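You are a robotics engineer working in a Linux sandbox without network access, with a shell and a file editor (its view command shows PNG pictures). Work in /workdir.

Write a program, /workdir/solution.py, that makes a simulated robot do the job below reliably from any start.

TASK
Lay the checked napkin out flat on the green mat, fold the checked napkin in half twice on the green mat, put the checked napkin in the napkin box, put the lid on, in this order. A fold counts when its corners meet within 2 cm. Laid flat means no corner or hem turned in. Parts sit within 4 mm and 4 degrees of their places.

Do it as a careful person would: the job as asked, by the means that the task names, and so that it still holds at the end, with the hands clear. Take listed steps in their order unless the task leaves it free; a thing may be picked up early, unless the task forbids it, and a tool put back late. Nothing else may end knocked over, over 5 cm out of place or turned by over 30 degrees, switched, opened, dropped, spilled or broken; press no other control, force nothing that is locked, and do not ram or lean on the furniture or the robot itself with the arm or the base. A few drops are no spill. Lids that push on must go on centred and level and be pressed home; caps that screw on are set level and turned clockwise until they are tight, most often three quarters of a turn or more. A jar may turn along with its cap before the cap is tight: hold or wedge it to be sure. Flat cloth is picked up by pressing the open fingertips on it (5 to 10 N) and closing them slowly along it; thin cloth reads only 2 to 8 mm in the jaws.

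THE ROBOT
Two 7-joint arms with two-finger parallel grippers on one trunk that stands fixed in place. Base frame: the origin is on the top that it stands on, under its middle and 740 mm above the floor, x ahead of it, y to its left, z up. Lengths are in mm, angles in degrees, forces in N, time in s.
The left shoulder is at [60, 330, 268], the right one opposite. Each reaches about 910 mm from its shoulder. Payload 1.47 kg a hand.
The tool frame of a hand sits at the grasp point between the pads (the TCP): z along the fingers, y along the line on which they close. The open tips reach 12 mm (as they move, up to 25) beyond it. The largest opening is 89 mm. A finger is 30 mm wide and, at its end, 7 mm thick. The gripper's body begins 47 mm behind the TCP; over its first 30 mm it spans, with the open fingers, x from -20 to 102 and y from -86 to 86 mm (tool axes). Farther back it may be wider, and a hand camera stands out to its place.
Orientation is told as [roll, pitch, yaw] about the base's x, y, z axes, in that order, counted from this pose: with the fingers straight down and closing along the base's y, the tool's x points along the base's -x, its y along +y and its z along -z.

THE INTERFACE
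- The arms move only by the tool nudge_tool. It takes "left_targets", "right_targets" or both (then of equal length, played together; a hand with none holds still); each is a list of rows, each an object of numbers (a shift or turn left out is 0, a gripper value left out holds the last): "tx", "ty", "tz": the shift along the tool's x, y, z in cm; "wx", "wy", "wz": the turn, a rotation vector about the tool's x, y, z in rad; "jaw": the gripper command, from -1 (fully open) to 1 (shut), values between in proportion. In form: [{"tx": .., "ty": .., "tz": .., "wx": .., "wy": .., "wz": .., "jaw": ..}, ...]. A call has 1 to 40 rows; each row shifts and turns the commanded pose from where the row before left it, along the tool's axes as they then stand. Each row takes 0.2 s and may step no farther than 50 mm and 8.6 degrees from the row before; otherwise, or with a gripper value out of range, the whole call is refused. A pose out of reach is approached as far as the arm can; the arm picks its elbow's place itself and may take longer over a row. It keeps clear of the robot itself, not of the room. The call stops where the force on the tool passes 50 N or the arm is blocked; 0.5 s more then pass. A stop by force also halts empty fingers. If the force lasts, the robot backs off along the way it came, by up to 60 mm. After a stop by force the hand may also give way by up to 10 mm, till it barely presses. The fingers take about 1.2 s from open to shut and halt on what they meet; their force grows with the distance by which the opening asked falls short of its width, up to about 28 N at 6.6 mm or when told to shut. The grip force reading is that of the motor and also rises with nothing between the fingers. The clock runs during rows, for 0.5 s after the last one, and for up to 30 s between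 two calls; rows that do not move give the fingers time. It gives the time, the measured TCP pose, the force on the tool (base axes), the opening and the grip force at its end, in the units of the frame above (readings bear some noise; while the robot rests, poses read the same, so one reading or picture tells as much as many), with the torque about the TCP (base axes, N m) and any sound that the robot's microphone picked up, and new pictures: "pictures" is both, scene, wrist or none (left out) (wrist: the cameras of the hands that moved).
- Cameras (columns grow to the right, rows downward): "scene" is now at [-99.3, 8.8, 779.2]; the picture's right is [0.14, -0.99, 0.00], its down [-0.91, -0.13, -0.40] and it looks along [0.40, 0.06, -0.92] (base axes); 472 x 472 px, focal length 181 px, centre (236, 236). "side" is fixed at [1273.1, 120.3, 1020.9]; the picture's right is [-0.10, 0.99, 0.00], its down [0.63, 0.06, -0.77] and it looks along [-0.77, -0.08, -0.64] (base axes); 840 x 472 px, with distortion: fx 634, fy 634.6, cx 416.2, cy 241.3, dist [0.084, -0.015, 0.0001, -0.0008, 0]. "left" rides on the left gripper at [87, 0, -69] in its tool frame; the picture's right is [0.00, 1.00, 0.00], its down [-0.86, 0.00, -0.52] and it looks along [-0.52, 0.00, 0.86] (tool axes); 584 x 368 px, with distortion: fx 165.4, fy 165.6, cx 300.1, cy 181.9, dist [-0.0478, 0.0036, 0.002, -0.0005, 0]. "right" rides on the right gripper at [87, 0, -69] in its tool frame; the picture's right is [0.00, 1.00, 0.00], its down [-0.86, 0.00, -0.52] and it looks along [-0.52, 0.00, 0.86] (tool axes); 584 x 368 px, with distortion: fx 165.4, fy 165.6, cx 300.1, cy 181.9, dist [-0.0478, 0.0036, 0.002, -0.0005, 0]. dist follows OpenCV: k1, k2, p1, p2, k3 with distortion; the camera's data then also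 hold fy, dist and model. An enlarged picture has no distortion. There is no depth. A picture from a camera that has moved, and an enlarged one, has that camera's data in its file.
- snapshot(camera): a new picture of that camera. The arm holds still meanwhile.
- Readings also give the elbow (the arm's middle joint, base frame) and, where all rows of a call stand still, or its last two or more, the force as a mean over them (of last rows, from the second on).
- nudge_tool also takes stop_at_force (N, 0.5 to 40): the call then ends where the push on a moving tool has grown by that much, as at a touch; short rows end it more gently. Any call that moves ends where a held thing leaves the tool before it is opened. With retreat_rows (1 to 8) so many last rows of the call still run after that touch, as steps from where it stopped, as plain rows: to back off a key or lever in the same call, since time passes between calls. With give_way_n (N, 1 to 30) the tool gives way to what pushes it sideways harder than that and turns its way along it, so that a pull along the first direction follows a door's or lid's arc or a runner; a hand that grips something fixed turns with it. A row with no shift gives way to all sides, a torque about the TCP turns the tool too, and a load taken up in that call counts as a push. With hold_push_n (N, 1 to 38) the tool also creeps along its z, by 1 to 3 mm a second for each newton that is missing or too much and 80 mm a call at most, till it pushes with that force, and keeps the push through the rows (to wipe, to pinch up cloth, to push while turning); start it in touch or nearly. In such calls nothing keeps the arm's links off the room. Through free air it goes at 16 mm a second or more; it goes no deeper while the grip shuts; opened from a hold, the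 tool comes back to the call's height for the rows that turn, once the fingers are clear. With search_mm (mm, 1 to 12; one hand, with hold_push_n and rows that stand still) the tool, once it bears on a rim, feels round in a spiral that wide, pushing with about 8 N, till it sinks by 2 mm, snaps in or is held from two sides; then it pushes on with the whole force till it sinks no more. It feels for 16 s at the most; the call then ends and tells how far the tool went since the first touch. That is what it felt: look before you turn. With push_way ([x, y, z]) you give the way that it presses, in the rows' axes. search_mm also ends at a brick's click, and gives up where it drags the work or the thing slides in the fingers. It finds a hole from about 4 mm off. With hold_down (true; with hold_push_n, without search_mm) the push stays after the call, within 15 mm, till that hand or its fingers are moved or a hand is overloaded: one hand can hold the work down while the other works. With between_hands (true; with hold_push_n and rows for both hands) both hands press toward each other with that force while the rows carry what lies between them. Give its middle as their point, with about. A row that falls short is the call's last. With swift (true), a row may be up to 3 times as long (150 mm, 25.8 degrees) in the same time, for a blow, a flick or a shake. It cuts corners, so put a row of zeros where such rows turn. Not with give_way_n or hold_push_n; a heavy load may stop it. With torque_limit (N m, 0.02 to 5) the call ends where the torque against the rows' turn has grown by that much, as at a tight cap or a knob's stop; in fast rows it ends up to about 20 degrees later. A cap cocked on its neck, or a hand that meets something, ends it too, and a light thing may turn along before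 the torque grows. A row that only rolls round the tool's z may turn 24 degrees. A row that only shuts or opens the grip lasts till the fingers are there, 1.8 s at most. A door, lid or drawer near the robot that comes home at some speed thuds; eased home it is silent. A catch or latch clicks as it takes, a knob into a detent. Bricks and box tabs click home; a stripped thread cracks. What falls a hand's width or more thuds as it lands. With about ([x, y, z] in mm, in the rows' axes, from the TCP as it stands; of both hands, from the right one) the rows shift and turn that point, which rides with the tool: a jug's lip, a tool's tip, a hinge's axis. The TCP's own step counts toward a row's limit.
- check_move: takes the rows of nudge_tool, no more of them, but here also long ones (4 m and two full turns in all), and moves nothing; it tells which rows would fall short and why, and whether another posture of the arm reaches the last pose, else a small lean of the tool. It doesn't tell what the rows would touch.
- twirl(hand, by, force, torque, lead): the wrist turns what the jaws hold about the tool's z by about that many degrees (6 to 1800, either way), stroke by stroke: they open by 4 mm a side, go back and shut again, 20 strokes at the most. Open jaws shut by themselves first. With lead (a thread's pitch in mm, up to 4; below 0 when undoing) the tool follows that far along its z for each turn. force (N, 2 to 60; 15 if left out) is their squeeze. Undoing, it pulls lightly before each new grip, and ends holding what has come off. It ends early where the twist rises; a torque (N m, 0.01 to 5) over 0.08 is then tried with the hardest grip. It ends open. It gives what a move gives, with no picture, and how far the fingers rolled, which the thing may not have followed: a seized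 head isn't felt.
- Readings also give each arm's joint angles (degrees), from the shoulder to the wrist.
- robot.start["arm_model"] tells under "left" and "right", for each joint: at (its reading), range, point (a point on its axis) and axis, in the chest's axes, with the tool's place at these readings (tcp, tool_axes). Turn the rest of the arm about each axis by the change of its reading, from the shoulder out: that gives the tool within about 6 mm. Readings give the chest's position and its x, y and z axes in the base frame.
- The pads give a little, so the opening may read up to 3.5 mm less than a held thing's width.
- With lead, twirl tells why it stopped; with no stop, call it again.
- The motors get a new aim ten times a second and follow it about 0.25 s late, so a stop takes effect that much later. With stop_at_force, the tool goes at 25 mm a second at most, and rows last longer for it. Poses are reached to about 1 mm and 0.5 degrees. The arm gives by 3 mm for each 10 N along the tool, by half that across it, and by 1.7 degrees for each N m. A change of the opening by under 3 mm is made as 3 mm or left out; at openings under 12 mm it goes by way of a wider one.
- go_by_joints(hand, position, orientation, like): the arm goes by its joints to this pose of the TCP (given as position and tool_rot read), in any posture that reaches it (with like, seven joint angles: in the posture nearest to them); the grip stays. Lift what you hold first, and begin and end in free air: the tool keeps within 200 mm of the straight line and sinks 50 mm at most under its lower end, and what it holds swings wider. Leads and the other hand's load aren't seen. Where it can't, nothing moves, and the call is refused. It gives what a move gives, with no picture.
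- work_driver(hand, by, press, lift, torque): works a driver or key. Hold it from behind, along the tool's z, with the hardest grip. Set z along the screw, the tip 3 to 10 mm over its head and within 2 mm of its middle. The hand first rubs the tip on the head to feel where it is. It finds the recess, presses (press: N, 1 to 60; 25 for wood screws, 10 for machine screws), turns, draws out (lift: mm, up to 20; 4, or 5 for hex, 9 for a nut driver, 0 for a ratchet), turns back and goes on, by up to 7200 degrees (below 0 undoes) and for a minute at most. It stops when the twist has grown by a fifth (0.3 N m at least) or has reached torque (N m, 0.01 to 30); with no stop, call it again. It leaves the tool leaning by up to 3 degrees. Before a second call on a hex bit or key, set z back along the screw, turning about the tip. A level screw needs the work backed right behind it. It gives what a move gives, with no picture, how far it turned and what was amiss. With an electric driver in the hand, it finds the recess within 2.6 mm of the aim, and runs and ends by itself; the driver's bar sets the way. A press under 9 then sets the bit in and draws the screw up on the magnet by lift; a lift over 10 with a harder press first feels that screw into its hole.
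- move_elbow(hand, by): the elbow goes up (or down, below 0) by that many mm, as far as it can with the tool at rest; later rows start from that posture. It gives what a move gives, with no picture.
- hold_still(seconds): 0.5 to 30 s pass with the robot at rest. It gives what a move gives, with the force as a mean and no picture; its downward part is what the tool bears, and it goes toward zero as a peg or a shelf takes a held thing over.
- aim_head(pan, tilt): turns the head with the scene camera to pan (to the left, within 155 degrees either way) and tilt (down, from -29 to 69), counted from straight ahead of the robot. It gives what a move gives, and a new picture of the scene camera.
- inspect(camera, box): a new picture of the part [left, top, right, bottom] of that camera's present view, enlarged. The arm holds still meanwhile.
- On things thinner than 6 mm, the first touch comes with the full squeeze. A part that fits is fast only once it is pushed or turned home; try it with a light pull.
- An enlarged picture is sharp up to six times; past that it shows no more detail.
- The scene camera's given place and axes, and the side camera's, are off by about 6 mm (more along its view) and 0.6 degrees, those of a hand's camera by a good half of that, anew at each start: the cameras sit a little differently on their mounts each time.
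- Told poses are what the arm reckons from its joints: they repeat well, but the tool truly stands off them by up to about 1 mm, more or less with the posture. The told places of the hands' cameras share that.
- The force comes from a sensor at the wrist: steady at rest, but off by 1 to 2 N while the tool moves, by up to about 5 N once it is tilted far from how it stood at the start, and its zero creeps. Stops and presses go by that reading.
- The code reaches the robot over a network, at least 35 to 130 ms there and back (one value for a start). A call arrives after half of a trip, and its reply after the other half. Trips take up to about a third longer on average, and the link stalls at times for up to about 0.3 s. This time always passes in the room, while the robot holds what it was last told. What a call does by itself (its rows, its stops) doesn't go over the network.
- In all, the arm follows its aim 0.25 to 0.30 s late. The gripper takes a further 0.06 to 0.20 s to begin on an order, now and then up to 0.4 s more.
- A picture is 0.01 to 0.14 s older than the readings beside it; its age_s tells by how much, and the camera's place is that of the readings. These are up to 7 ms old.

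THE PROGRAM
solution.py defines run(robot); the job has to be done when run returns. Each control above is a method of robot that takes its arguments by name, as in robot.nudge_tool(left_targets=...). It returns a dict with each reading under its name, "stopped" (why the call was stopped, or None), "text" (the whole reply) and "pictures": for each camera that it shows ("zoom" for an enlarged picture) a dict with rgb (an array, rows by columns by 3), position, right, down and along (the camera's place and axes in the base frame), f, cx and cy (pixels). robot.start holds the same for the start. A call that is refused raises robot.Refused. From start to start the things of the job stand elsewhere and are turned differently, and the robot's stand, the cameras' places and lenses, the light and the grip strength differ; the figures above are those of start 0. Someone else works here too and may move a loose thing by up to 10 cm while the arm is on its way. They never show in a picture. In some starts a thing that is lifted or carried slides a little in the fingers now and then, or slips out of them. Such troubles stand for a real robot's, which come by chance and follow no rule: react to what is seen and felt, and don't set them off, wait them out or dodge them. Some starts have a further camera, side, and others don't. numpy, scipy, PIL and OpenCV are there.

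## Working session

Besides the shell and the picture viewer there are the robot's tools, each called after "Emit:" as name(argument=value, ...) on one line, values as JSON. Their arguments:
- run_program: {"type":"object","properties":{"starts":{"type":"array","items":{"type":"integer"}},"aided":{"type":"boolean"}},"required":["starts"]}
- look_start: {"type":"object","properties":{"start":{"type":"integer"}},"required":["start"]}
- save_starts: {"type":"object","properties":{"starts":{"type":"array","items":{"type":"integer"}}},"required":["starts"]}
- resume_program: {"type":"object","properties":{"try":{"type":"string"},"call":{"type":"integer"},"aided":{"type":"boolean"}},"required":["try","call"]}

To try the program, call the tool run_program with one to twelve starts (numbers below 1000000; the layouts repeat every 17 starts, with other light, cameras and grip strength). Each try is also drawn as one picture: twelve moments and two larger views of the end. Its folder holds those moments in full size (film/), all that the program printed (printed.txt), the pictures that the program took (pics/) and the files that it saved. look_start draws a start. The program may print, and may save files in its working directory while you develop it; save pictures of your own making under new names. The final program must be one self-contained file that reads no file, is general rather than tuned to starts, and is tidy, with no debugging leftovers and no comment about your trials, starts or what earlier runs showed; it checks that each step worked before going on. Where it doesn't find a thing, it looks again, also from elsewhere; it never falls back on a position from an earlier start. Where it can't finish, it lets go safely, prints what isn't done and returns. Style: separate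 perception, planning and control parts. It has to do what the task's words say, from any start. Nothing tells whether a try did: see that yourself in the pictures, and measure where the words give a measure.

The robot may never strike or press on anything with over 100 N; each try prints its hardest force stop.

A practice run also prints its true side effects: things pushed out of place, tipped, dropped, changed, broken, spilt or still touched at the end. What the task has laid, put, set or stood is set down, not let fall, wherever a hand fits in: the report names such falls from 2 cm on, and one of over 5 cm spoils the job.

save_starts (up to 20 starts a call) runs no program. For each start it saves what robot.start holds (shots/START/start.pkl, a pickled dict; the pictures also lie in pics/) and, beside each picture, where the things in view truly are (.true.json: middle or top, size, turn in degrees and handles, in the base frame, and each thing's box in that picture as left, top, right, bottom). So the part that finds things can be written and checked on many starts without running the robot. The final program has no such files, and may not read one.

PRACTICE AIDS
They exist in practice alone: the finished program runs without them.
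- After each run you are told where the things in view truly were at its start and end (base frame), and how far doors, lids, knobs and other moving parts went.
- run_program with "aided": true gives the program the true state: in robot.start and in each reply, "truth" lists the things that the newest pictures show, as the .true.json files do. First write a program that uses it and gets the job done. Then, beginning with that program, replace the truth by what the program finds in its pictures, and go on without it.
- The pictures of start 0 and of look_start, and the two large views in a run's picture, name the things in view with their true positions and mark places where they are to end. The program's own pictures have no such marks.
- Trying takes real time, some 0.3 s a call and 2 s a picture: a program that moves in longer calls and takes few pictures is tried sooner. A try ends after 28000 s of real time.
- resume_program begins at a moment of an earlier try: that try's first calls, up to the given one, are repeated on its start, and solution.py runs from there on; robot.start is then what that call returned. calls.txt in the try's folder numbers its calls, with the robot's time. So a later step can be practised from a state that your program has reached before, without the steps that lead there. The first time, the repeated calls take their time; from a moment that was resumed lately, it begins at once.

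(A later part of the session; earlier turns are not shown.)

```bash
cd /workdir && cat src/c_plan.py
```

```text
# ======================================================================================
# Planning
# ======================================================================================
# A pose is [x, y, z, yaw, lean about x, lean about y] of a TCP. Its yaw is not wrapped, so
# that it also tells how far the wrist is wound. A stance is a dict of poses by hand.

TIP = 24.5             # how far nearly shut fingertips reach beyond the TCP
FREE_HEIGHT = 110.     # a TCP this high clears everything on the table
INSET = 17.            # from a side hem to the middle of a finger
DEEP, SHALLOW = 39., 15.    # from the held hem to the middle of a pinch
BITE = 28.             # from an edge to the inner finger that takes it for a fold
PACKING_BITE = 36.     # the same for the thick crease of the folded napkin
NARROW_GAP = 121.      # the least distance between the hands when their cameras point outward
PACKED_RUN = 150.      # from the wall behind the packed napkin to the fingers on its crease
NEARLY_FLAT = 0.75     # the share of the napkin's area from which its four edges are taken to be in sight
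REST = {'left': np.array([300., 480., 260., -180., 0., 0.]),
        'right': np.array([300., -480., 260., -180., 0., 0.])}


def pose_at(xy, z, yaw, lean=(0., 0.)):
    return np.array([xy[0], xy[1], z, yaw, lean[0], lean[1]], float)


def tip_pose(xy, height, yaw, lean=(0., 0.)):
    """The pose that puts the fingertips at a place; the hand leans along `lean` by its length."""
    lean = np.asarray(lean, float)
    return pose_at(xy + TIP * np.radians(lean), height + TIP, yaw, left_of(lean))


def finger_reach(opening):
    """How far the fingertips reach beyond the TCP; they swing on links."""
    return np.sqrt(53.4 ** 2 - (opening / 2 - 9) ** 2) - 27.9


def shifted(pose, xy=(0., 0.), z=0.):
    return pose + np.array([xy[0], xy[1], z, 0, 0, 0])


def raised(pose, z=FREE_HEIGHT):
    return shifted(pose, z=max(z - pose[2], 0))


def lifted(stance, z):
    return {hand: shifted(pose, z=z) for hand, pose in stance.items()}


def tool_axes(pose):
    turn = Rotation.from_rotvec([*pose[4:], 0], degrees=True) * Rotation.from_euler('z', pose[3], degrees=True)
    return turn.as_matrix() @ np.diag([-1., 1., -1.])


def easy_yaw(hand, xy):
    """The yaw at which the wrist is in the middle of its range."""
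    return heading(np.asarray(xy[:2]) - SHOULDER[hand]) - 180


def yaws_closing_along(hand, xy, direction):
    yaw = easy_yaw(hand, xy)
    yaw += wrap(heading(direction) - 90 - yaw, 180)
    return [yaw, yaw - 180, yaw + 180]


def wrist_of(pose):
    return pose[:3] + 282 * np.array([np.radians(pose[5]), -np.radians(pose[4]), 1])


def arm_slack(hand, pose):
    """How far a pose is from the arm's limits of reach and wrist turn; below zero beyond them."""
    reach = 720 - length(wrist_of(pose) - [*SHOULDER[hand], 268])
    from_base = length(pose[:2] - SHOULDER[hand]) - np.interp(pose[2], (100, 280), (200, 170))
    twist = 152 - abs(pose[3] - easy_yaw(hand, pose))
    return min(reach, from_base, twist, pose[0] - 140)


def forearm_points(hand, pose):
    shoulder, wrist = np.array([*SHOULDER[hand], 268]), wrist_of(pose)
    span, along = min(length(wrist - shoulder), 728), unit(wrist - shoulder)
    ahead = (298 ** 2 + span ** 2 - 431 ** 2) / (2 * span)
    elbow = shoulder + ahead * along + np.sqrt(max(298 ** 2 - ahead ** 2, 0)) * unit(UP - along[2] * along)
    return np.vstack([np.linspace(elbow, wrist, 10), np.linspace(wrist, pose[:3], 6)[1:-1]])


def hand_footprint(pose):
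    return pose[:2] + turned(np.array([[45., 90.], [-125., 90.], [-125., -90.], [45., -90.]]), pose[3])


def pair_slack(stance):
    """How much room the two arms and hands leave each other."""
    left, right = (forearm_points(hand, stance[hand]) for hand in HANDS)
    arms = np.linalg.norm(left[:, None] - right, axis=-1).min() - 105
    if length(stance['left'][:2] - stance['right'][:2]) > 400:
        return arms
    return min(arms, gap_between(*(hand_footprint(stance[hand]) for hand in HANDS)) - 10)


def slack(stances):
    """The least room along a list of stances."""
    least = np.inf
    for stance in stances:
        least = min([least] + [arm_slack(hand, pose) for hand, pose in stance.items()])
        if len(stance) == 2 and least >= 0:
            least = min(least, pair_slack(stance))
        if least < 0:
            break
    return least


def parted(stance):
    """A stance with the hands drawn away from each other."""
    apart = 70 * unit((stance['left'] - stance['right'])[:2])
    return {hand: hover_pose(hand, pose[:2] + sign * apart, pose[2], pose[3])
            for (hand, pose), sign in zip(stance.items(), (1, -1))}


def swing(start, end):
    """Stances that take each hand from one pose to another on an arc round its arm's base."""
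    def polar(hand, pose):
        offset = pose[:2] - SHOULDER[hand]
        return np.array([length(offset), heading(offset), *pose[2:]])

    def between(share):
        mixed = {hand: (1 - share) * polar(hand, start[hand]) + share * polar(hand, end[hand]) for hand in HANDS}
        return {hand: np.array([*SHOULDER[hand] + p[0] * way(p[1]), *p[2:]]) for hand, p in mixed.items()}

    rates = [100 * (between(a)[hand] - between(b)[hand]) for hand in HANDS for a, b in ((0, 0.01), (0.99, 1))]
    count = int(max(max(length(rate[:3]) / 48, length(rate[3:]) / 8.3) for rate in rates)) + 1
    return [between((k + 1) / count) for k in range(count)]


def plan_travel(now, goal):
    """Stances that take both hands through free air to a goal without meeting."""
    def path(stops):
        return [start] + [stance for a, b in zip([start] + stops, stops + [end]) for stance in swing(a, b)]

    def room(stances):
        return min(map(pair_slack, stances))

    start, end = ({hand: raised(stance[hand]) for hand in HANDS} for stance in (now, goal))
    detours = ([[]] + [[{**start, hand: end[hand]}] for hand in HANDS]
               + [[{**end, hand: REST[hand]}] for hand in HANDS] + [[REST]])
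    routes = [before + detour + after for detour in detours
              for before in ([], [parted(start)]) for after in ([], [parted(end)])]
    enough = min(5, pair_slack(start) - 1, pair_slack(end) - 1)
    best = next((p for p in map(path, routes) if room(p) >= enough), None) or max(map(path, routes), key=room)
    return best[:-1] + [end, goal][:1 + any(goal[hand][2] < FREE_HEIGHT for hand in HANDS)]


def work_centre(mat):
    """The place on the mat where both hands work best."""
    return np.clip([390., 0.], mat.centre - [45, 80], mat.centre + [45, 80])


def survey_pose(centre):
    return pose_at(centre - [70, 0], 370, -180, (0, -12))


def hover_pose(hand, xy, z, yaw=None):
    """A pose over a place, drawn toward or away from the arm's base as far as its reach needs."""
    offset = np.maximum(xy, [150, -np.inf]) - SHOULDER[hand]
    radius = np.clip(length(offset), 215, np.sqrt(712 ** 2 - (z + 14) ** 2))
    return pose_at(SHOULDER[hand] + radius * unit(offset), z, easy_yaw(hand, xy) if yaw is None else yaw)


# ----- box and lid --------------------------------------------------------------------

def base_footprints():
    return [shoulder + 75 * np.array([way(a) for a in range(0, 360, 30)]) for shoulder in SHOULDER.values()]


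def plan_route(block, goal, obstacles, mat):
    """Places that lead a block to its goal past the obstacles, the goal last; None if there is no way."""
    obstacles = obstacles + base_footprints()
    allowed = [min(8, gap_between(block.corners(), o) - 2, gap_between(goal.corners(), o) - 2) for o in obstacles]
    middle = (block.centre + goal.centre) / 2
    detours = [[]] + [[replace(block, centre=middle + [dx, dy], yaw=yaw)]
                      for dx, dy in sorted(itertools.product(range(-180, 181, 60), repeat=2), key=length)
                      for yaw in (goal.yaw, block.yaw) if mat.low[0] < middle[0] + dx < mat.high[0] - 60]
    for detour in detours:
        stops = [block, *detour, goal]
        places = [replace(block, centre=a.centre + share * (b.centre - a.centre), yaw=a.yaw + share * (b.yaw - a.yaw))
                  for a, b in zip(stops, stops[1:]) for share in np.linspace(0, 1, 9)[1:]]
        if all(gap_between(place.corners(), o) >= least for place in places for o, least in zip(obstacles, allowed)):
            return places
    return None


def riding_pose(pose, block, place):
    """Where a hand that holds a block goes when the block goes to another place."""
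    turn = place.yaw - block.yaw
    return pose_at(place.centre + turned(pose[:2] - block.centre, turn), pose[2], pose[3] + turn)


def carried(block, grip, pose):
    """Where a block is once the hand that took it at `grip` has gone to `pose`."""
    turn = pose[3] - grip[3]
    return replace(block, centre=pose[:2] + turned(block.centre - grip[:2], turn), yaw=block.yaw + turn)


def grips_on(name, block, hand):
    """The poses in which a hand can take the box by a wall or the lid by its bow."""
    for k in range(4):
        outward = way(block.yaw + 90 * k)
        xy = block.centre + (name == 'box') * outward * (BOX.side / 2 - 1.5)
        for yaw in yaws_closing_along(hand, xy, outward):
            yield pose_at(xy, 40 if name == 'box' else LID.top + 25, yaw)


def plan_carry(name, block, route, hand, cloth=None):
    """The poses of a hand that carries a block along a route, the grip first; None if it cannot."""
    def worth(poses):
        room = min(slack([{hand: pose} for pose in poses + [raised(poses[0]), raised(poses[-1])]]), 60)
        if cloth is not None and room > 0 and name == 'box':
            room *= np.clip(np.linalg.norm(cloth.outline - poses[0][:2], axis=1).min() / 60, 0.01, 1)
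        return room

    best = max(([grip] + [riding_pose(grip, block, place) for place in route]
                for grip in grips_on(name, block, hand)), key=worth)
    return best if worth(best) > 0 else None


def parking_places(name, block, mat):
    """Places beside the work for the box or the lid, the nearest first."""
    side = 1 if name == 'box' else -1
    y = work_centre(mat)[1] + side * 385
    y = max(y, block.centre[1]) if side > 0 else min(y, block.centre[1])
    places = [replace(block, centre=np.array([x, y]), yaw=block.yaw - wrap(block.yaw, 90))
              for x in np.arange(mat.high[0] - 100, mat.low[0] + 100, -25)]
    places = [p for p in places if min(gap_between(p.corners(), base) for base in base_footprints()) > 70]
    return sorted(places, key=lambda place: length(place.centre - block.centre))


def intruders(seen, known, mat):
    """Those of the blocks in sight that have come nearer to the work than they were."""
    def distance(block):
        return abs(block.centre[1] - work_centre(mat)[1])

    return {name: block for name, block in seen.items() if distance(block) < min(distance(known[name]), 385) - 35}


def plan_capping(lid, box, hand):
    """The grip on the lid and the place on the box that a hand can bring it to; None if it cannot."""
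    def room(option):
        grip, seat = option
        end = riding_pose(grip, lid, seat)
        stances = [{hand: pose} for pose in (grip, raised(grip), end, raised(end, 150))]
        return min(slack(stances), 60) - 0.1 * abs(seat.yaw - lid.yaw)

    yaw = lid.yaw + wrap(box.yaw - lid.yaw, 90)
    seats = [replace(lid, centre=box.centre, yaw=yaw + turn) for turn in (0, 90, -90)]
    best = max(itertools.product(grips_on('lid', lid, hand), seats), key=room)
    return best if room(best) > 5 else None


def plan_lid_route(lid, seat, box, mat):
    """Places that lead the lid to its seat, each with its height: low until it comes to the box."""
    places = [lid] + (plan_route(lid, seat, [], mat) or [seat])
    near = [gap_between(place.corners(), box.corners()) < 15 for place in places]
    return [(place, BOX.top + 7 if any(near[:k + 2]) else 8) for k, place in enumerate(places)]


def relay_place(lid, box, mat):
    """A place on the mat, clear of the box, where both hands reach the lid."""
    places = [replace(lid, centre=np.array([x, y], float), yaw=lid.yaw - wrap(lid.yaw, 90))
              for x in range(230, 480, 30) for y in range(-260, 0, 20)]
    places = [place for place in places if gap_between(place.corners(), box.corners()) > 30]
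    return min(places, key=lambda place: length(place.centre - [max(330, mat.low[0] + 110), -60]))


# ----- holds on the napkin ------------------------------------------------------------

@dataclass
class Hold:
    """Places on the napkin, one for each hand that is to take it, and the way from them into the cloth.

    Its kind is 'hem' for the very edge, 'loose' for two places farther in, 'tip' for one hand on a
    tip of the outline and 'heap' for one hand on the top of a heap.
    """
    kind: str
    places: list
    inward: np.ndarray
    depth: float = DEEP                 # how far they lie from the edge
    width: float = NAPKIN               # the most cloth that there can be along that edge
    closing: list = None                # the lines on which the fingers shut, if not the inward one


def edge_hold(a, b, toward, depth, inset=INSET):
    along = unit(b - a)
    inward = normal_toward(along, toward - a)
    places = [a + inset * along + depth * inward, b - inset * along + depth * inward]
    return Hold('hem', places, inward, depth, length(b - a))


def edge_holds(cloth, depth, gap=None):
    """The holds on the four edges of a napkin that lies square, in the order of `outer_square`."""
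    rough = outer_square(cloth)
    corners = [cloth.corner_near(p, unit(rough[k - 1] - p), unit(rough[k - 3] - p)) for k, p in enumerate(rough)]
    return [edge_hold(a, b, rough.mean(0), depth, INSET if gap is None else (length(b - a) - gap) / 2)
            for a, b in zip(corners, np.roll(corners, -1, 0))]


def onto_cloth(cloth, place, line):
    """The nearest place where a pinch along a line has both fingers on the cloth."""
    for _, dx, dy in sorted((np.hypot(dx, dy), dx, dy) for dx in range(-48, 49, 4) for dy in range(-48, 49, 4)):
        if cloth.covers([place + [dx, dy] + step * line for step in (-16, 0, 16)]).all():
            return place + [dx, dy]
    return place


def loose_hold(cloth, places, inward, depth=DEEP, width=NAPKIN):
    """A hold near the places whose pinches run with the checks, since the cloth hardly buckles aslant."""
    closing = [cloth.along_checks(place, inward) for place in places]
    places = [onto_cloth(cloth, place, line) for place, line in zip(places, closing)]
    if len(places) == 1:
        return Hold('tip', places, inward, depth, width, closing)
    return Hold('loose', places, normal_toward(places[1] - places[0], inward), depth, width, closing)


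def reuse(hold, last):
    """From 1 for a hold on the edge that was let go last to -1 for one on the edge that trailed."""
    return 0 if last is None or len(last.hold.places) == 1 else float(-last.course @ hold.inward)


def square_holds(cloth, last):
    """Holds on the hems of a nearly flat napkin. A turned-in edge is left to hang, since a pinch would fix it."""
    short = shortfalls(cloth, outer_square(cloth))
    wear = 6 if last is not None and last.hold.kind == 'hem' else 25
    flaws = [(short[k] + short[k - 3] + 2 * max(NAPKIN - 4 - hold.width, 0) + wear * reuse(hold, last), hold)
             for k, hold in enumerate(edge_holds(cloth, SHALLOW))]
    return [replace(hold, width=NAPKIN) for _, hold in sorted(flaws, key=lambda item: item[0])]


def hem_end(cloth, corner, sign):
    """Where the hem that leaves a corner, ahead or back along the outline, is lost from sight."""
    points = cloth.along_outline(corner.index, 0, sign * (NAPKIN + 40))
    end, lag = 25, 14
    while end < len(points) - 1:
        run = unit(points[end] - points[0])
        if (unit(points[end] - points[end - lag]) @ run < np.cos(np.radians(38))
                or length(points[end] - points[0]) > NAPKIN + 8):
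            break
        end += 1
    run = unit(points[end - lag] - points[0])
    for k in range(50, end - 35, 20):
        if cloth.follows_checks(points[k] + 22 * sign * left_of(run), points[k + 10] - points[k - 10]) < 0.1:
            return points[k]
    return points[np.argmax((points[:end] - points[0]) @ run)]


def hem_holds(cloth, last):
    """Holds along a hem that runs out from a clear corner, the most promising first."""
    found = []
    for corner, sign in itertools.product([c for c in cloth.corners if c.clear], (1, -1)):
        end = hem_end(cloth, corner, sign)
        other = min(cloth.corners, key=lambda c: length(c.place - end))
        end, quality = (other.place, other.quality) if length(other.place - end) < 20 else (end, 0)
        reach = length(end - corner.place)
        whole = other.clear and quality > 0 and reach > NAPKIN - 22
        if reach > 0.62 * NAPKIN and cloth.share > 0.33:
            hold = replace(edge_hold(corner.place, end, cloth.centre, SHALLOW), width=NAPKIN)
            if not whole or cloth.share < 0.62:
                hold = loose_hold(cloth, [p + (DEEP - SHALLOW) * hold.inward for p in hold.places], hold.inward)
            found.append((2 * reach / NAPKIN + corner.quality + quality + whole - reuse(hold, last), hold))
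    return [hold for _, hold in sorted(found, key=lambda item: -item[0])]


def pair_holds(cloth):
    """Holds on two clear corners that are near enough to each other to share a hem."""
    pairs = itertools.combinations([corner for corner in cloth.corners if corner.clear], 2)
    return [loose_hold(cloth, [corner.place + 30 * corner.inward for corner in (a, b)],
                       normal_toward(b.place - a.place, a.inward + b.inward), depth=21)
            for a, b in sorted(pairs, key=lambda pair: -pair[0].quality - pair[1].quality)
            if 120 < length(a.place - b.place) < NAPKIN + 10]


def far_ends(cloth):
    points = cloth.outline[::2]
    apart = np.linalg.norm(points[:, None] - points, axis=-1)
    return points[list(np.unravel_index(apart.argmax(), apart.shape))]


def diagonal_holds(cloth):
    """Holds on both ends of a napkin that is drawn out along its diagonal; they lay it as a triangle."""
    a, b = far_ends(cloth)
    along = unit(b - a)
    return [loose_hold(cloth, [a + 40 * along, b - 40 * along], side * normal_toward(along, cloth.centre - a),
                       width=min(length(b - a) + 44, 414)) for side in (1, -1) if length(b - a) > 1.1 * NAPKIN]


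def triangle_holds(cloth, depth):
    """Holds on one end of a triangle and on its apex, far enough in to catch the top layer alone."""
    ends = far_ends(cloth)
    heights = np.abs((cloth.outline - ends[0]) @ left_of(unit(ends[1] - ends[0])))
    if length(ends[1] - ends[0]) < 1.1 * NAPKIN or heights.max() < 135 or not 0.36 < cloth.share < 0.7:
        return []
    apex = cloth.outline[heights.argmax()]
    if cloth.share * NAPKIN ** 2 > 0.78 * heights.max() * length(ends[1] - ends[0]):
        return []
    inside = apex + depth * (unit(ends[0] - apex) + unit(ends[1] - apex))
    edges = [edge_hold(apex, end, cloth.centre, DEEP) for end in sorted(ends, key=lambda e: -length(e - apex))]
    return [loose_hold(cloth, [inside, edge.places[1]], edge.inward) for edge in edges]


def tip_holds(cloth, clear, last):
    """Holds for one hand on the clear corners, or on the other tips of the outline; those that trailed first."""
    def promise(corner):
        trailed = last is not None and (corner.place - cloth.centre) @ last.course < 0
        return corner.quality + length(corner.place - cloth.centre) / 150 + 0.5 * trailed

    tips = sorted((corner for corner in cloth.corners if corner.clear == clear), key=promise, reverse=True)
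    ways = [tip.inward if clear else unit(tip.inward + unit(cloth.centre - tip.place)) for tip in tips]
    return [loose_hold(cloth, [tip.place + (29 if clear else 36) * inward], inward) for tip, inward in zip(tips, ways)]


def is_free(places, blocks):
    """Whether fingers that come down on the places keep clear of the box's walls and of the lid."""
    def outside(block):
        return np.abs(turned(places - block.centre, -block.yaw)).max(-1) - block.side / 2

    return (np.abs(outside(blocks['box'])) > 38) & (outside(blocks['lid']) > 38)


def heap_hold(cloth, blocks):
    depth = cv2.distanceTransform(cloth.mask.astype(np.uint8), cv2.DIST_L2, 5) * is_free(cloth.top.xy, blocks)
    place = cloth.top.xy[np.unravel_index(depth.argmax(), depth.shape)]
    return Hold('heap', [place], cloth.along_checks(place, way(90)))


def unfolding_holds(cloth, blocks, history):
    """The holds worth trying on a napkin that is not yet flat, the best first, given the lays so far."""
    last = history[-1] if history else None
    kinds = [lay.hold.kind for lay in history]
    tries = len(list(itertools.takewhile('loose'.__eq__, reversed(kinds))))
    holds = square_holds(cloth, last) if cloth.share > NEARLY_FLAT else []
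    if kinds[-1:] in (['tip'], ['heap']):
        holds += pair_holds(cloth) + diagonal_holds(cloth) + hem_holds(cloth, last)
    elif tries < 5:
        holds += triangle_holds(cloth, 38 + 12 * min(tries, 3)) + hem_holds(cloth, last)
    heap, tips = [heap_hold(cloth, blocks)], tip_holds(cloth, False, last)
    holds += tip_holds(cloth, True, last) + (tips + heap if history else heap + tips)
    return [hold for hold in holds if is_free(np.array(hold.places), blocks).all()]


def sweeping_holds(cloth):
    """Holds from which the fingers can sweep out the two edges that are turned in the most."""
    holds = edge_holds(cloth, 48)
    return max(holds[0::2], holds[1::2], key=lambda pair: pair[0].width + pair[1].width)


# ----- moves with the napkin ----------------------------------------------------------

@dataclass
class Grasp:
    """Which hand takes which place of a hold, and at what yaw."""
    hold: Hold
    yaws: dict

    @property
    def middle(self):
        return np.mean(self.hold.places, 0)

    @property
    def gap(self):
        return length(self.hold.places[0] - self.hold.places[-1])

    def stance(self, middle, height, turn=0., gap=None, lean=0.):
        scale = gap / self.gap if gap else 1
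        return {hand: tip_pose(middle + scale * turned(place - self.middle, turn), height, yaw + turn,
                               turned(self.hold.inward, turn) * lean)
                for (hand, yaw), place in zip(self.yaws.items(), self.hold.places)}

    def pinning(self, opening, rise):
        """The stance with the inner fingers on the places and the outer ones `rise` higher; the lower ones touch."""
        lean = np.clip(rise / (opening + 7), -0.22, 0.22)
        height = (opening / 2 + 7) * abs(lean) + finger_reach(opening) - TIP
        return self.stance(self.middle - self.hold.inward * opening / 2, height, lean=np.degrees(lean))

    def lift(self, middle, height, turn):
        """Stances that lift the napkin and bring it, turned, over another place."""
        return [self.stance(self.middle + share * (middle - self.middle), 70 + share ** .6 * (height - 70), share * turn)
                for share in np.linspace(0, 1, 7)]


def grasps_for(hold):
    """Every way to put hands on a hold."""
    closing = hold.closing or [hold.inward] * len(hold.places)
    for hands in itertools.permutations(HANDS, len(hold.places)):
        for yaws in itertools.product(*map(yaws_closing_along, hands, hold.places, closing)):
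            grasp = Grasp(hold, dict(zip(hands, yaws)))
            if slack([grasp.stance(grasp.middle, 0), grasp.stance(grasp.middle, FREE_HEIGHT)]) >= 0:
                yield grasp


@dataclass
class Lay:
    """How the hands lay the napkin down: turned by `turn`, along `course`, counted from `origin`."""
    grasp: Grasp
    turn: float
    course: np.ndarray
    origin: np.ndarray
    profile: list

    @property
    def hold(self):
        return self.grasp.hold

    def stances(self, gap=None):
        return [self.grasp.stance(self.origin + run * self.course, height, self.turn, gap)
                for run, height in self.profile]

    def lift(self):
        run, height = self.profile[0]
        return self.grasp.lift(self.origin + run * self.course, height, self.turn)


def feasible(options, stances_of):
    """Of lays with their costs, those that the arms have room for: the cheapest for each grasp and course."""
    given = set()
    for _, lay in sorted(options, key=lambda option: option[0]):
        key = (id(lay.grasp), *lay.course)
        if key not in given and slack(stances_of(lay)) > 3 and slack(lay.lift()) >= 0:
            given.add(key)
            yield lay


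def plan_hang(hold, mat):
    """Lifts a hold high with one hand and trails the cloth out across the mat."""
    profile = [(-450, 425), (-435, 385), (-350, 330), (-200, 190), (-50, 45), (0, 12)]
    options = []
    for grasp, side, dx in itertools.product(grasps_for(hold), (1, -1), (0, 40, -40)):
        course = way(90 * side)
        origin = np.clip(work_centre(mat) + [dx, 0] + 200 * course, mat.low + 50, mat.high - 50)
        turn = wrap(heading(-course) - heading(hold.inward))
        options.append((abs(dx) + 0.1 * abs(turn) + 30 * (side < 0), Lay(grasp, turn, course, origin, profile)))
    return feasible(options, Lay.stances)


def plan_spread(hold, mat):
    """Lifts a hold with both hands and lays the napkin out by trailing it; the origin is where they let go."""
    diagonal = hold.width > NAPKIN
    drop = (260 if diagonal else NAPKIN) - hold.depth
    ending = ([(-65, 30), (-30, 5), (-25, 3)] if hold.kind == 'hem' else [(-35, 42), (8, hold.depth - 4), (-10, 7)])
    middles = [np.clip(work_centre(mat) + shift, mat.centre - [55, 115], mat.centre + [55, 115])
               for shift in ((0, 0), (-50, 0), (50, 30), (-50, -60), (0, 60), (50, 90))]
    options = []
    for grasp, course, spare in itertools.product(grasps_for(hold), (180, 0, 90, -90), (65, 25, -15)):
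        turn = wrap(course + 180 - heading(hold.inward))
        travel = drop + spare + 10
        profile = [(-travel, drop + 17), (12 - travel, drop - 13), (-0.55 * travel, 0.56 * drop)] + ending
        for rank, middle in enumerate(middles):
            lay = Lay(grasp, turn, way(course), middle + (NAPKIN / 2 - hold.depth) * way(course), profile)
            cost = 0.2 * abs(turn) + (150 if diagonal else 25) * abs(way(course)[1]) + 3 * rank - spare
            options.append((cost, lay))
    return feasible(options, lambda lay: lay.stances(hold.width - 2 * INSET))


def plan_unfolding(holds, mat):
    for hold in holds:
        yield from itertools.islice((plan_spread if len(hold.places) == 2 else plan_hang)(hold, mat), 2)


def plan_fold(holds, mat, courses, hanging):
    """Lifts a hold and trails the napkin's free half onto the mat; the origin is where its hem comes to lie."""
    profile = [(-35, hanging + 24), (-25, hanging + 6), (65, hanging - 42), (170, hanging - NAPKIN / 2 + 7)]
    options = []
    for rank, hold in enumerate(holds):
        for grasp, course, dx, dy in itertools.product(grasps_for(hold), courses, (0, -30, 30), (0, 45, -45, 80)):
            turn = wrap(course - heading(hold.inward))
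            middle = work_centre(mat) + [dx, dy]
            outline = np.array([[1, 1], [1, -1], [-1.4, 1], [-1.4, -1]]) * [NAPKIN / 4, hold.width / 2]
            if mat.margin(middle + turned(outline, course)) > 18:
                cost = 8 * rank + 0.1 * length([dx, dy]) + 0.1 * abs(turn) + abs(wrap(course, 90))
                options.append((cost, Lay(grasp, turn, way(course), middle - NAPKIN / 4 * way(course), profile)))
    return feasible(options, lambda lay: lay.stances() + [
        lay.grasp.stance(lay.origin + run * lay.course, 0, lay.turn) for run in (-10, 60)])


def first_folds(cloth, mat):
    short = shortfalls(cloth, outer_square(cloth))
    holds = edge_holds(cloth, SHALLOW)
    holds = [holds[k] for k in np.argsort(short + np.roll(short, -1))]
    return plan_fold(holds, mat, (90, -90, 80, 100, -80, -100), NAPKIN - BITE)


def second_folds(cloth, mat):
    holds = [hold for hold in edge_holds(cloth, BITE, NARROW_GAP) if hold.width < 0.7 * NAPKIN]
    return plan_fold(holds, mat, (0, 180, 15, -15, 165, -165), NAPKIN - BITE)


def aim_at_corners(lay, lower, weights):
    """The lay with its origin where the hands bring the held edge onto the lower corners, and its course squared."""
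    along = lower[1] - lower[0]
    skew = np.clip(wrap(heading(normal_toward(along, lay.course)) - heading(lay.course)), -8, 8) * 2 * min(weights)
    course = turned(lay.course, skew)
    half = normal_toward(course, along) * lay.hold.width / 2
    origin = np.average([lower[0] + half, lower[1] - half], 0, weights) + (BITE - 1) * course
    return replace(lay, turn=lay.turn + skew, course=course, origin=origin)


def flattening_grasp(lay):
    """Where the inner fingers pin the top layer of a fold while the outer ones sweep its edge out."""
    stance = lay.grasp.stance(lay.origin + 32 * lay.course, 0, lay.turn)
    hold = replace(lay.hold, places=[pose[:2] for pose in stance.values()], inward=lay.course)
    return Grasp(hold, {hand: pose[3] for hand, pose in stance.items()})


def plan_packing(cloth, toward_crease, box):
    """Lifts the folded napkin by its crease and draws it over a wall into the box; the origin is that wall."""
    crease = min(edge_holds(cloth, PACKING_BITE), key=lambda hold: hold.inward @ toward_crease)
    profile = [(-30, 190), (-25, 150), (40, 125), (80, 98), (100, 55), (118, 24), (PACKED_RUN, 13)]
    options = []
    for grasp, k in itertools.product(grasps_for(replace(crease, places=[np.mean(crease.places, 0)])), range(4)):
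        course = way(box.yaw + 90 * k)
        turn = wrap(heading(-course) - heading(crease.inward))
        lay = Lay(grasp, turn, course, box.centre - BOX_INSIDE / 2 * course, profile)
        options.append((abs(turn) - min(slack(lay.stances()), 40), lay))
    return feasible(options, Lay.stances)
```

```bash
cd /workdir && cat src/d_control.py
```

```text
# ======================================================================================
# Control
# ======================================================================================

WIDE_OPEN = 89.
PINCH_OPENINGS = {'hem': 2 * (BITE - SHALLOW), 'loose': 32., 'tip': 30., 'heap': 44.}
COMPLIANCE = np.array([0.15, 0.15, 0.3])    # how far the arm gives for each newton


class Arms:
    """Moves the hands along stances and keeps track of their commanded poses."""

    def __init__(self, robot):
        self.robot = robot
        self.readings = dict(robot.start)
        self.aim = {hand: self.measured(hand) for hand in HANDS}

    def call(self, control, **arguments):
        try:
            reply = getattr(self.robot, control)(**arguments)
        except self.robot.Refused as refusal:
            raise Setback(f'{control} was refused: {refusal}')
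        self.readings.update(reply)
        return reply

    def measured(self, hand):
        turn = Rotation.from_euler('xyz', self.readings[f'{hand}_tool_rot'], degrees=True)
        axis = turn.apply(UP)
        lean = unit(np.cross(UP, axis)) * np.degrees(np.arccos(np.clip(axis[2], -1, 1)))
        yaw = (Rotation.from_rotvec(lean, degrees=True).inv() * turn).as_rotvec(degrees=True)[2]
        position = self.readings[f'{hand}_position']
        wound = self.readings[f'{hand}_joint angles'][6] * (1 if hand == 'left' else -1)
        expected = easy_yaw(hand, position) + wound
        return pose_at(position, position[2], expected + wrap(yaw - expected), lean)

    def opening(self, hand):
        return self.readings[f'{hand}_opening']

    def push(self, hand):
        return self.readings[f'{hand}_force'][2]

    def holds(self, hand):
        return self.opening(hand) > 0.5

    def squeezes(self, hand):
        return self.readings[f'{hand}_gripper_force'] > 10

    def stance(self, hands, xy=(0., 0.), z=0.):
        return {hand: shifted(self.aim[hand], xy, z) for hand in hands}

    def rows(self, stances, openings, step, turn):
        """The stances, each with its opening, and as many between them as keep the steps and turns small."""
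        rows, last = [], self.aim
        for stance, jaws in zip(stances, openings):
            change = {hand: pose - last[hand] for hand, pose in stance.items()}
            count = int(max(max(length(c[:3]) / step, length(c[3:]) / turn) for c in change.values())) + 1
            rows += [({hand: last[hand] + change[hand] * (k + 1) / count for hand in stance}, jaws)
                     for k in range(count)]
            last = stance
        return rows

    def targets(self, rows):
        """The rows as the robot takes them."""
        targets, last = {f'{hand}_targets': [] for hand in rows[0][0]}, self.aim
        for stance, jaws in rows:
            for hand, pose in stance.items():
                axes = tool_axes(last[hand])
                shift = axes.T @ (pose - last[hand])[:3] / 10
                turn = Rotation.from_matrix(axes.T @ tool_axes(pose)).as_rotvec()
                row = dict(zip(('tx', 'ty', 'tz', 'wx', 'wy', 'wz'), map(float, [*shift, *turn])))
                if jaws is not None:
                    row['jaw'] = float(np.clip(1 - 2 * jaws / WIDE_OPEN, -1, 1))
                targets[f'{hand}_targets'].append(row)
            last = stance
        return targets

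    def reaches(self, stances):
        """Whether the robot finds the stances within reach from where the hands are."""
        rows = self.rows(stances, [None] * len(stances), step=400, turn=90)
        return 'fall short' not in self.call('check_move', **self.targets(rows))['text']

    def move(self, stances, opening=None, step=40., may_stop=False, guarded=True, **options):
        """Moves through the stances; `opening` is one for all of them or a list. Tells whether it was stopped."""
        rows = self.rows(stances, opening if isinstance(opening, list) else [opening] * len(stances), step, 8.4)
        if guarded and min(pair_slack({**self.aim, **stance}) for stance, _ in rows) < min(pair_slack(self.aim), 0) - 12:
            raise Setback('the hands would come too close to each other')
        for first in range(0, len(rows), 40):
            stopped = self.send(rows[first:first + 40], options)
            if stopped and not may_stop:
                raise Setback(stopped)
            if stopped:
                return True
        return False

    def send(self, rows, options):
        stopped = self.call('nudge_tool', **self.targets(rows), **options)['stopped']
        for hand, aim in rows[-1][0].items():
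            pose = self.measured(hand)
            pose[:3] -= COMPLIANCE * self.readings[f'{hand}_force']
            error = pose - aim
            if 'hold_push_n' not in options and (length(error[:3]) > 15 or length(error[3:]) > 6):
                stopped = stopped or f'the {hand} hand fell short of its aim'
            self.aim[hand] = aim + error * (1 if stopped else np.array([1, 1, 1, 0.3, 0.3, 0.3]))
        return stopped

    def wait(self, hands, rows=1, opening=None, **options):
        self.move([self.stance(hands)] * rows, opening, **options)

    def travel(self, goal, opening=WIDE_OPEN):
        """Takes empty hands through free air; a hand with no goal goes out of the way."""
        goal = {**REST, **goal}
        stances = plan_travel(self.aim, goal)
        self.move(stances, [None] + [opening] * (len(stances) - 1), step=49)

    def press(self, hands, force):
        for _ in range(4):
            self.wait(hands, 2, hold_push_n=force)
            if all(self.push(hand) > 0.5 * force for hand in hands):
                return

    def pinch(self, grasp):
        """Presses the open fingers onto the cloth and shuts them; this takes the top layer alone."""
        stance, opening = grasp.stance(grasp.middle, 0), PINCH_OPENINGS[grasp.hold.kind]
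        for height in (18, 7) if grasp.hold.kind == 'heap' else ():
            self.move([lifted(stance, 60), lifted(stance, height)], opening, step=20)
            self.wait(stance, opening=0)
            self.move([self.stance(stance, z=14)], may_stop=True)
            if all(map(self.holds, stance)):
                return
        for wider in (0, 8, 16):
            self.move([lifted(stance, 14), lifted(stance, 2.5)], opening + wider)
            self.press(stance, 5 + wider / 5)
            self.wait(stance, opening=0, hold_push_n=5 + wider / 5)
            self.move([self.stance(stance, z=14)], may_stop=True)
            stance = {hand: pose for hand, pose in stance.items() if not self.holds(hand)}
            if not stance:
                return
        raise Setback('the fingers are empty')

    def stroke(self, grasp, openings, rise, force):
        """Works the outer fingers along the table, `rise` higher than the inner ones, which keep their places."""
        openings = [float(opening) for opening in openings]
        stances = [grasp.pinning(max(opening, 4), rise) for opening in openings]
        self.move([lifted(stances[0], 34), lifted(stances[0], 4)], openings[0], step=25)
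        self.press(grasp.yaws, force)
        self.wait(grasp.yaws, 2, hold_push_n=force)
        sink = {hand: self.aim[hand][2] - pose[2] for hand, pose in stances[0].items()}
        DEV.note('sink', sink)
        self.move([{hand: shifted(pose, z=sink[hand]) for hand, pose in stance.items()} for stance in stances], openings)
        self.move([self.stance(grasp.yaws, z=16)], may_stop=True)

    def scoop(self, grasp, thickness):
        """Scrapes an edge up with the outer fingers against the inner ones; this takes all layers."""
        openings = np.repeat(np.arange(grasp.hold.depth + 10, 11, -5), 2)
        self.stroke(grasp, [*openings, 0, 0, 0, 0, 0], rise=-thickness - 1.9, force=8)
        if not all(map(self.holds, grasp.yaws)):
            raise Setback('the fingers are empty')

    def sweep(self, grasp, widest):
        """Pins the cloth with the inner fingers and brushes its edge flat with the outer ones."""
        self.stroke(grasp, np.arange(14, widest + 1, 4), rise=2.5, force=4)

    def stretch(self, widest):
        """Parts the hands until the cloth between them is taut, and tells how far apart they may be."""
        apart = self.aim['left'][:2] - self.aim['right'][:2]
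        half = unit(apart) * max(widest - length(apart), 0) / 2
        self.move([{'left': shifted(self.aim['left'], half), 'right': shifted(self.aim['right'], -half)}],
                  step=3.5, may_stop=True, stop_at_force=2.5)
        if not all(map(self.holds, HANDS)):
            raise Setback('the cloth has slipped from the fingers')
        return length(self.aim['left'][:2] - self.aim['right'][:2]) - 6

    def smooth_out(self, hands, stroke):
        """Opens the fingers while they press, which undoes their pinch, and draws the cloth along."""
        self.press(hands, 3)
        self.move([self.stance(hands)] * 3 + [self.stance(hands, stroke), self.stance(hands, stroke, 30)],
                  [12, 19, 26, None, None], step=8)

    def let_fall_outward(self, hands, inward):
        """Opens the hands by their outer fingers alone, so that the held edge falls outward, and rises."""
        openings = [12., 20., 28., 28.]
        self.move([self.stance(hands, -inward * o / 2) for o in openings] + [self.stance(hands, -14 * inward, 32)],
                  openings + [None], step=15)


class Eyes:
    """Takes pictures, and keeps what it has learnt about the mounts of the hands' cameras."""

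    def __init__(self, arms):
        self.arms = arms
        self.mounts = {camera: np.zeros(6) for camera in (*HANDS, 'scene')}

    def snapshot(self, camera):
        return View(self.arms.call('snapshot', camera=camera)['pictures'][camera], self.mounts[camera])

    def close_up(self, camera, points, view=None):
        """An enlarged view that shows the points, as far as the camera's present view has them."""
        view = view or self.snapshot(camera)
        pixels = view.project(points)
        pixels = pixels[np.isfinite(pixels).all(1)]
        size = view.picture['rgb'].shape[1::-1]
        low = np.clip(pixels.min(0, initial=1e4), 0, size)
        high = np.clip(pixels.max(0, initial=-1e4), 0, size)
        if min(high - low) < 12:
            return view
        reply = self.arms.call('inspect', camera=camera, box=[int(v) for v in (*low, *high)])
        return View(reply['pictures']['zoom'], self.mounts[camera])

    def turn_head(self, pan, tilt):
        return View(self.arms.call('aim_head', pan=pan, tilt=tilt)['pictures']['scene'])
```

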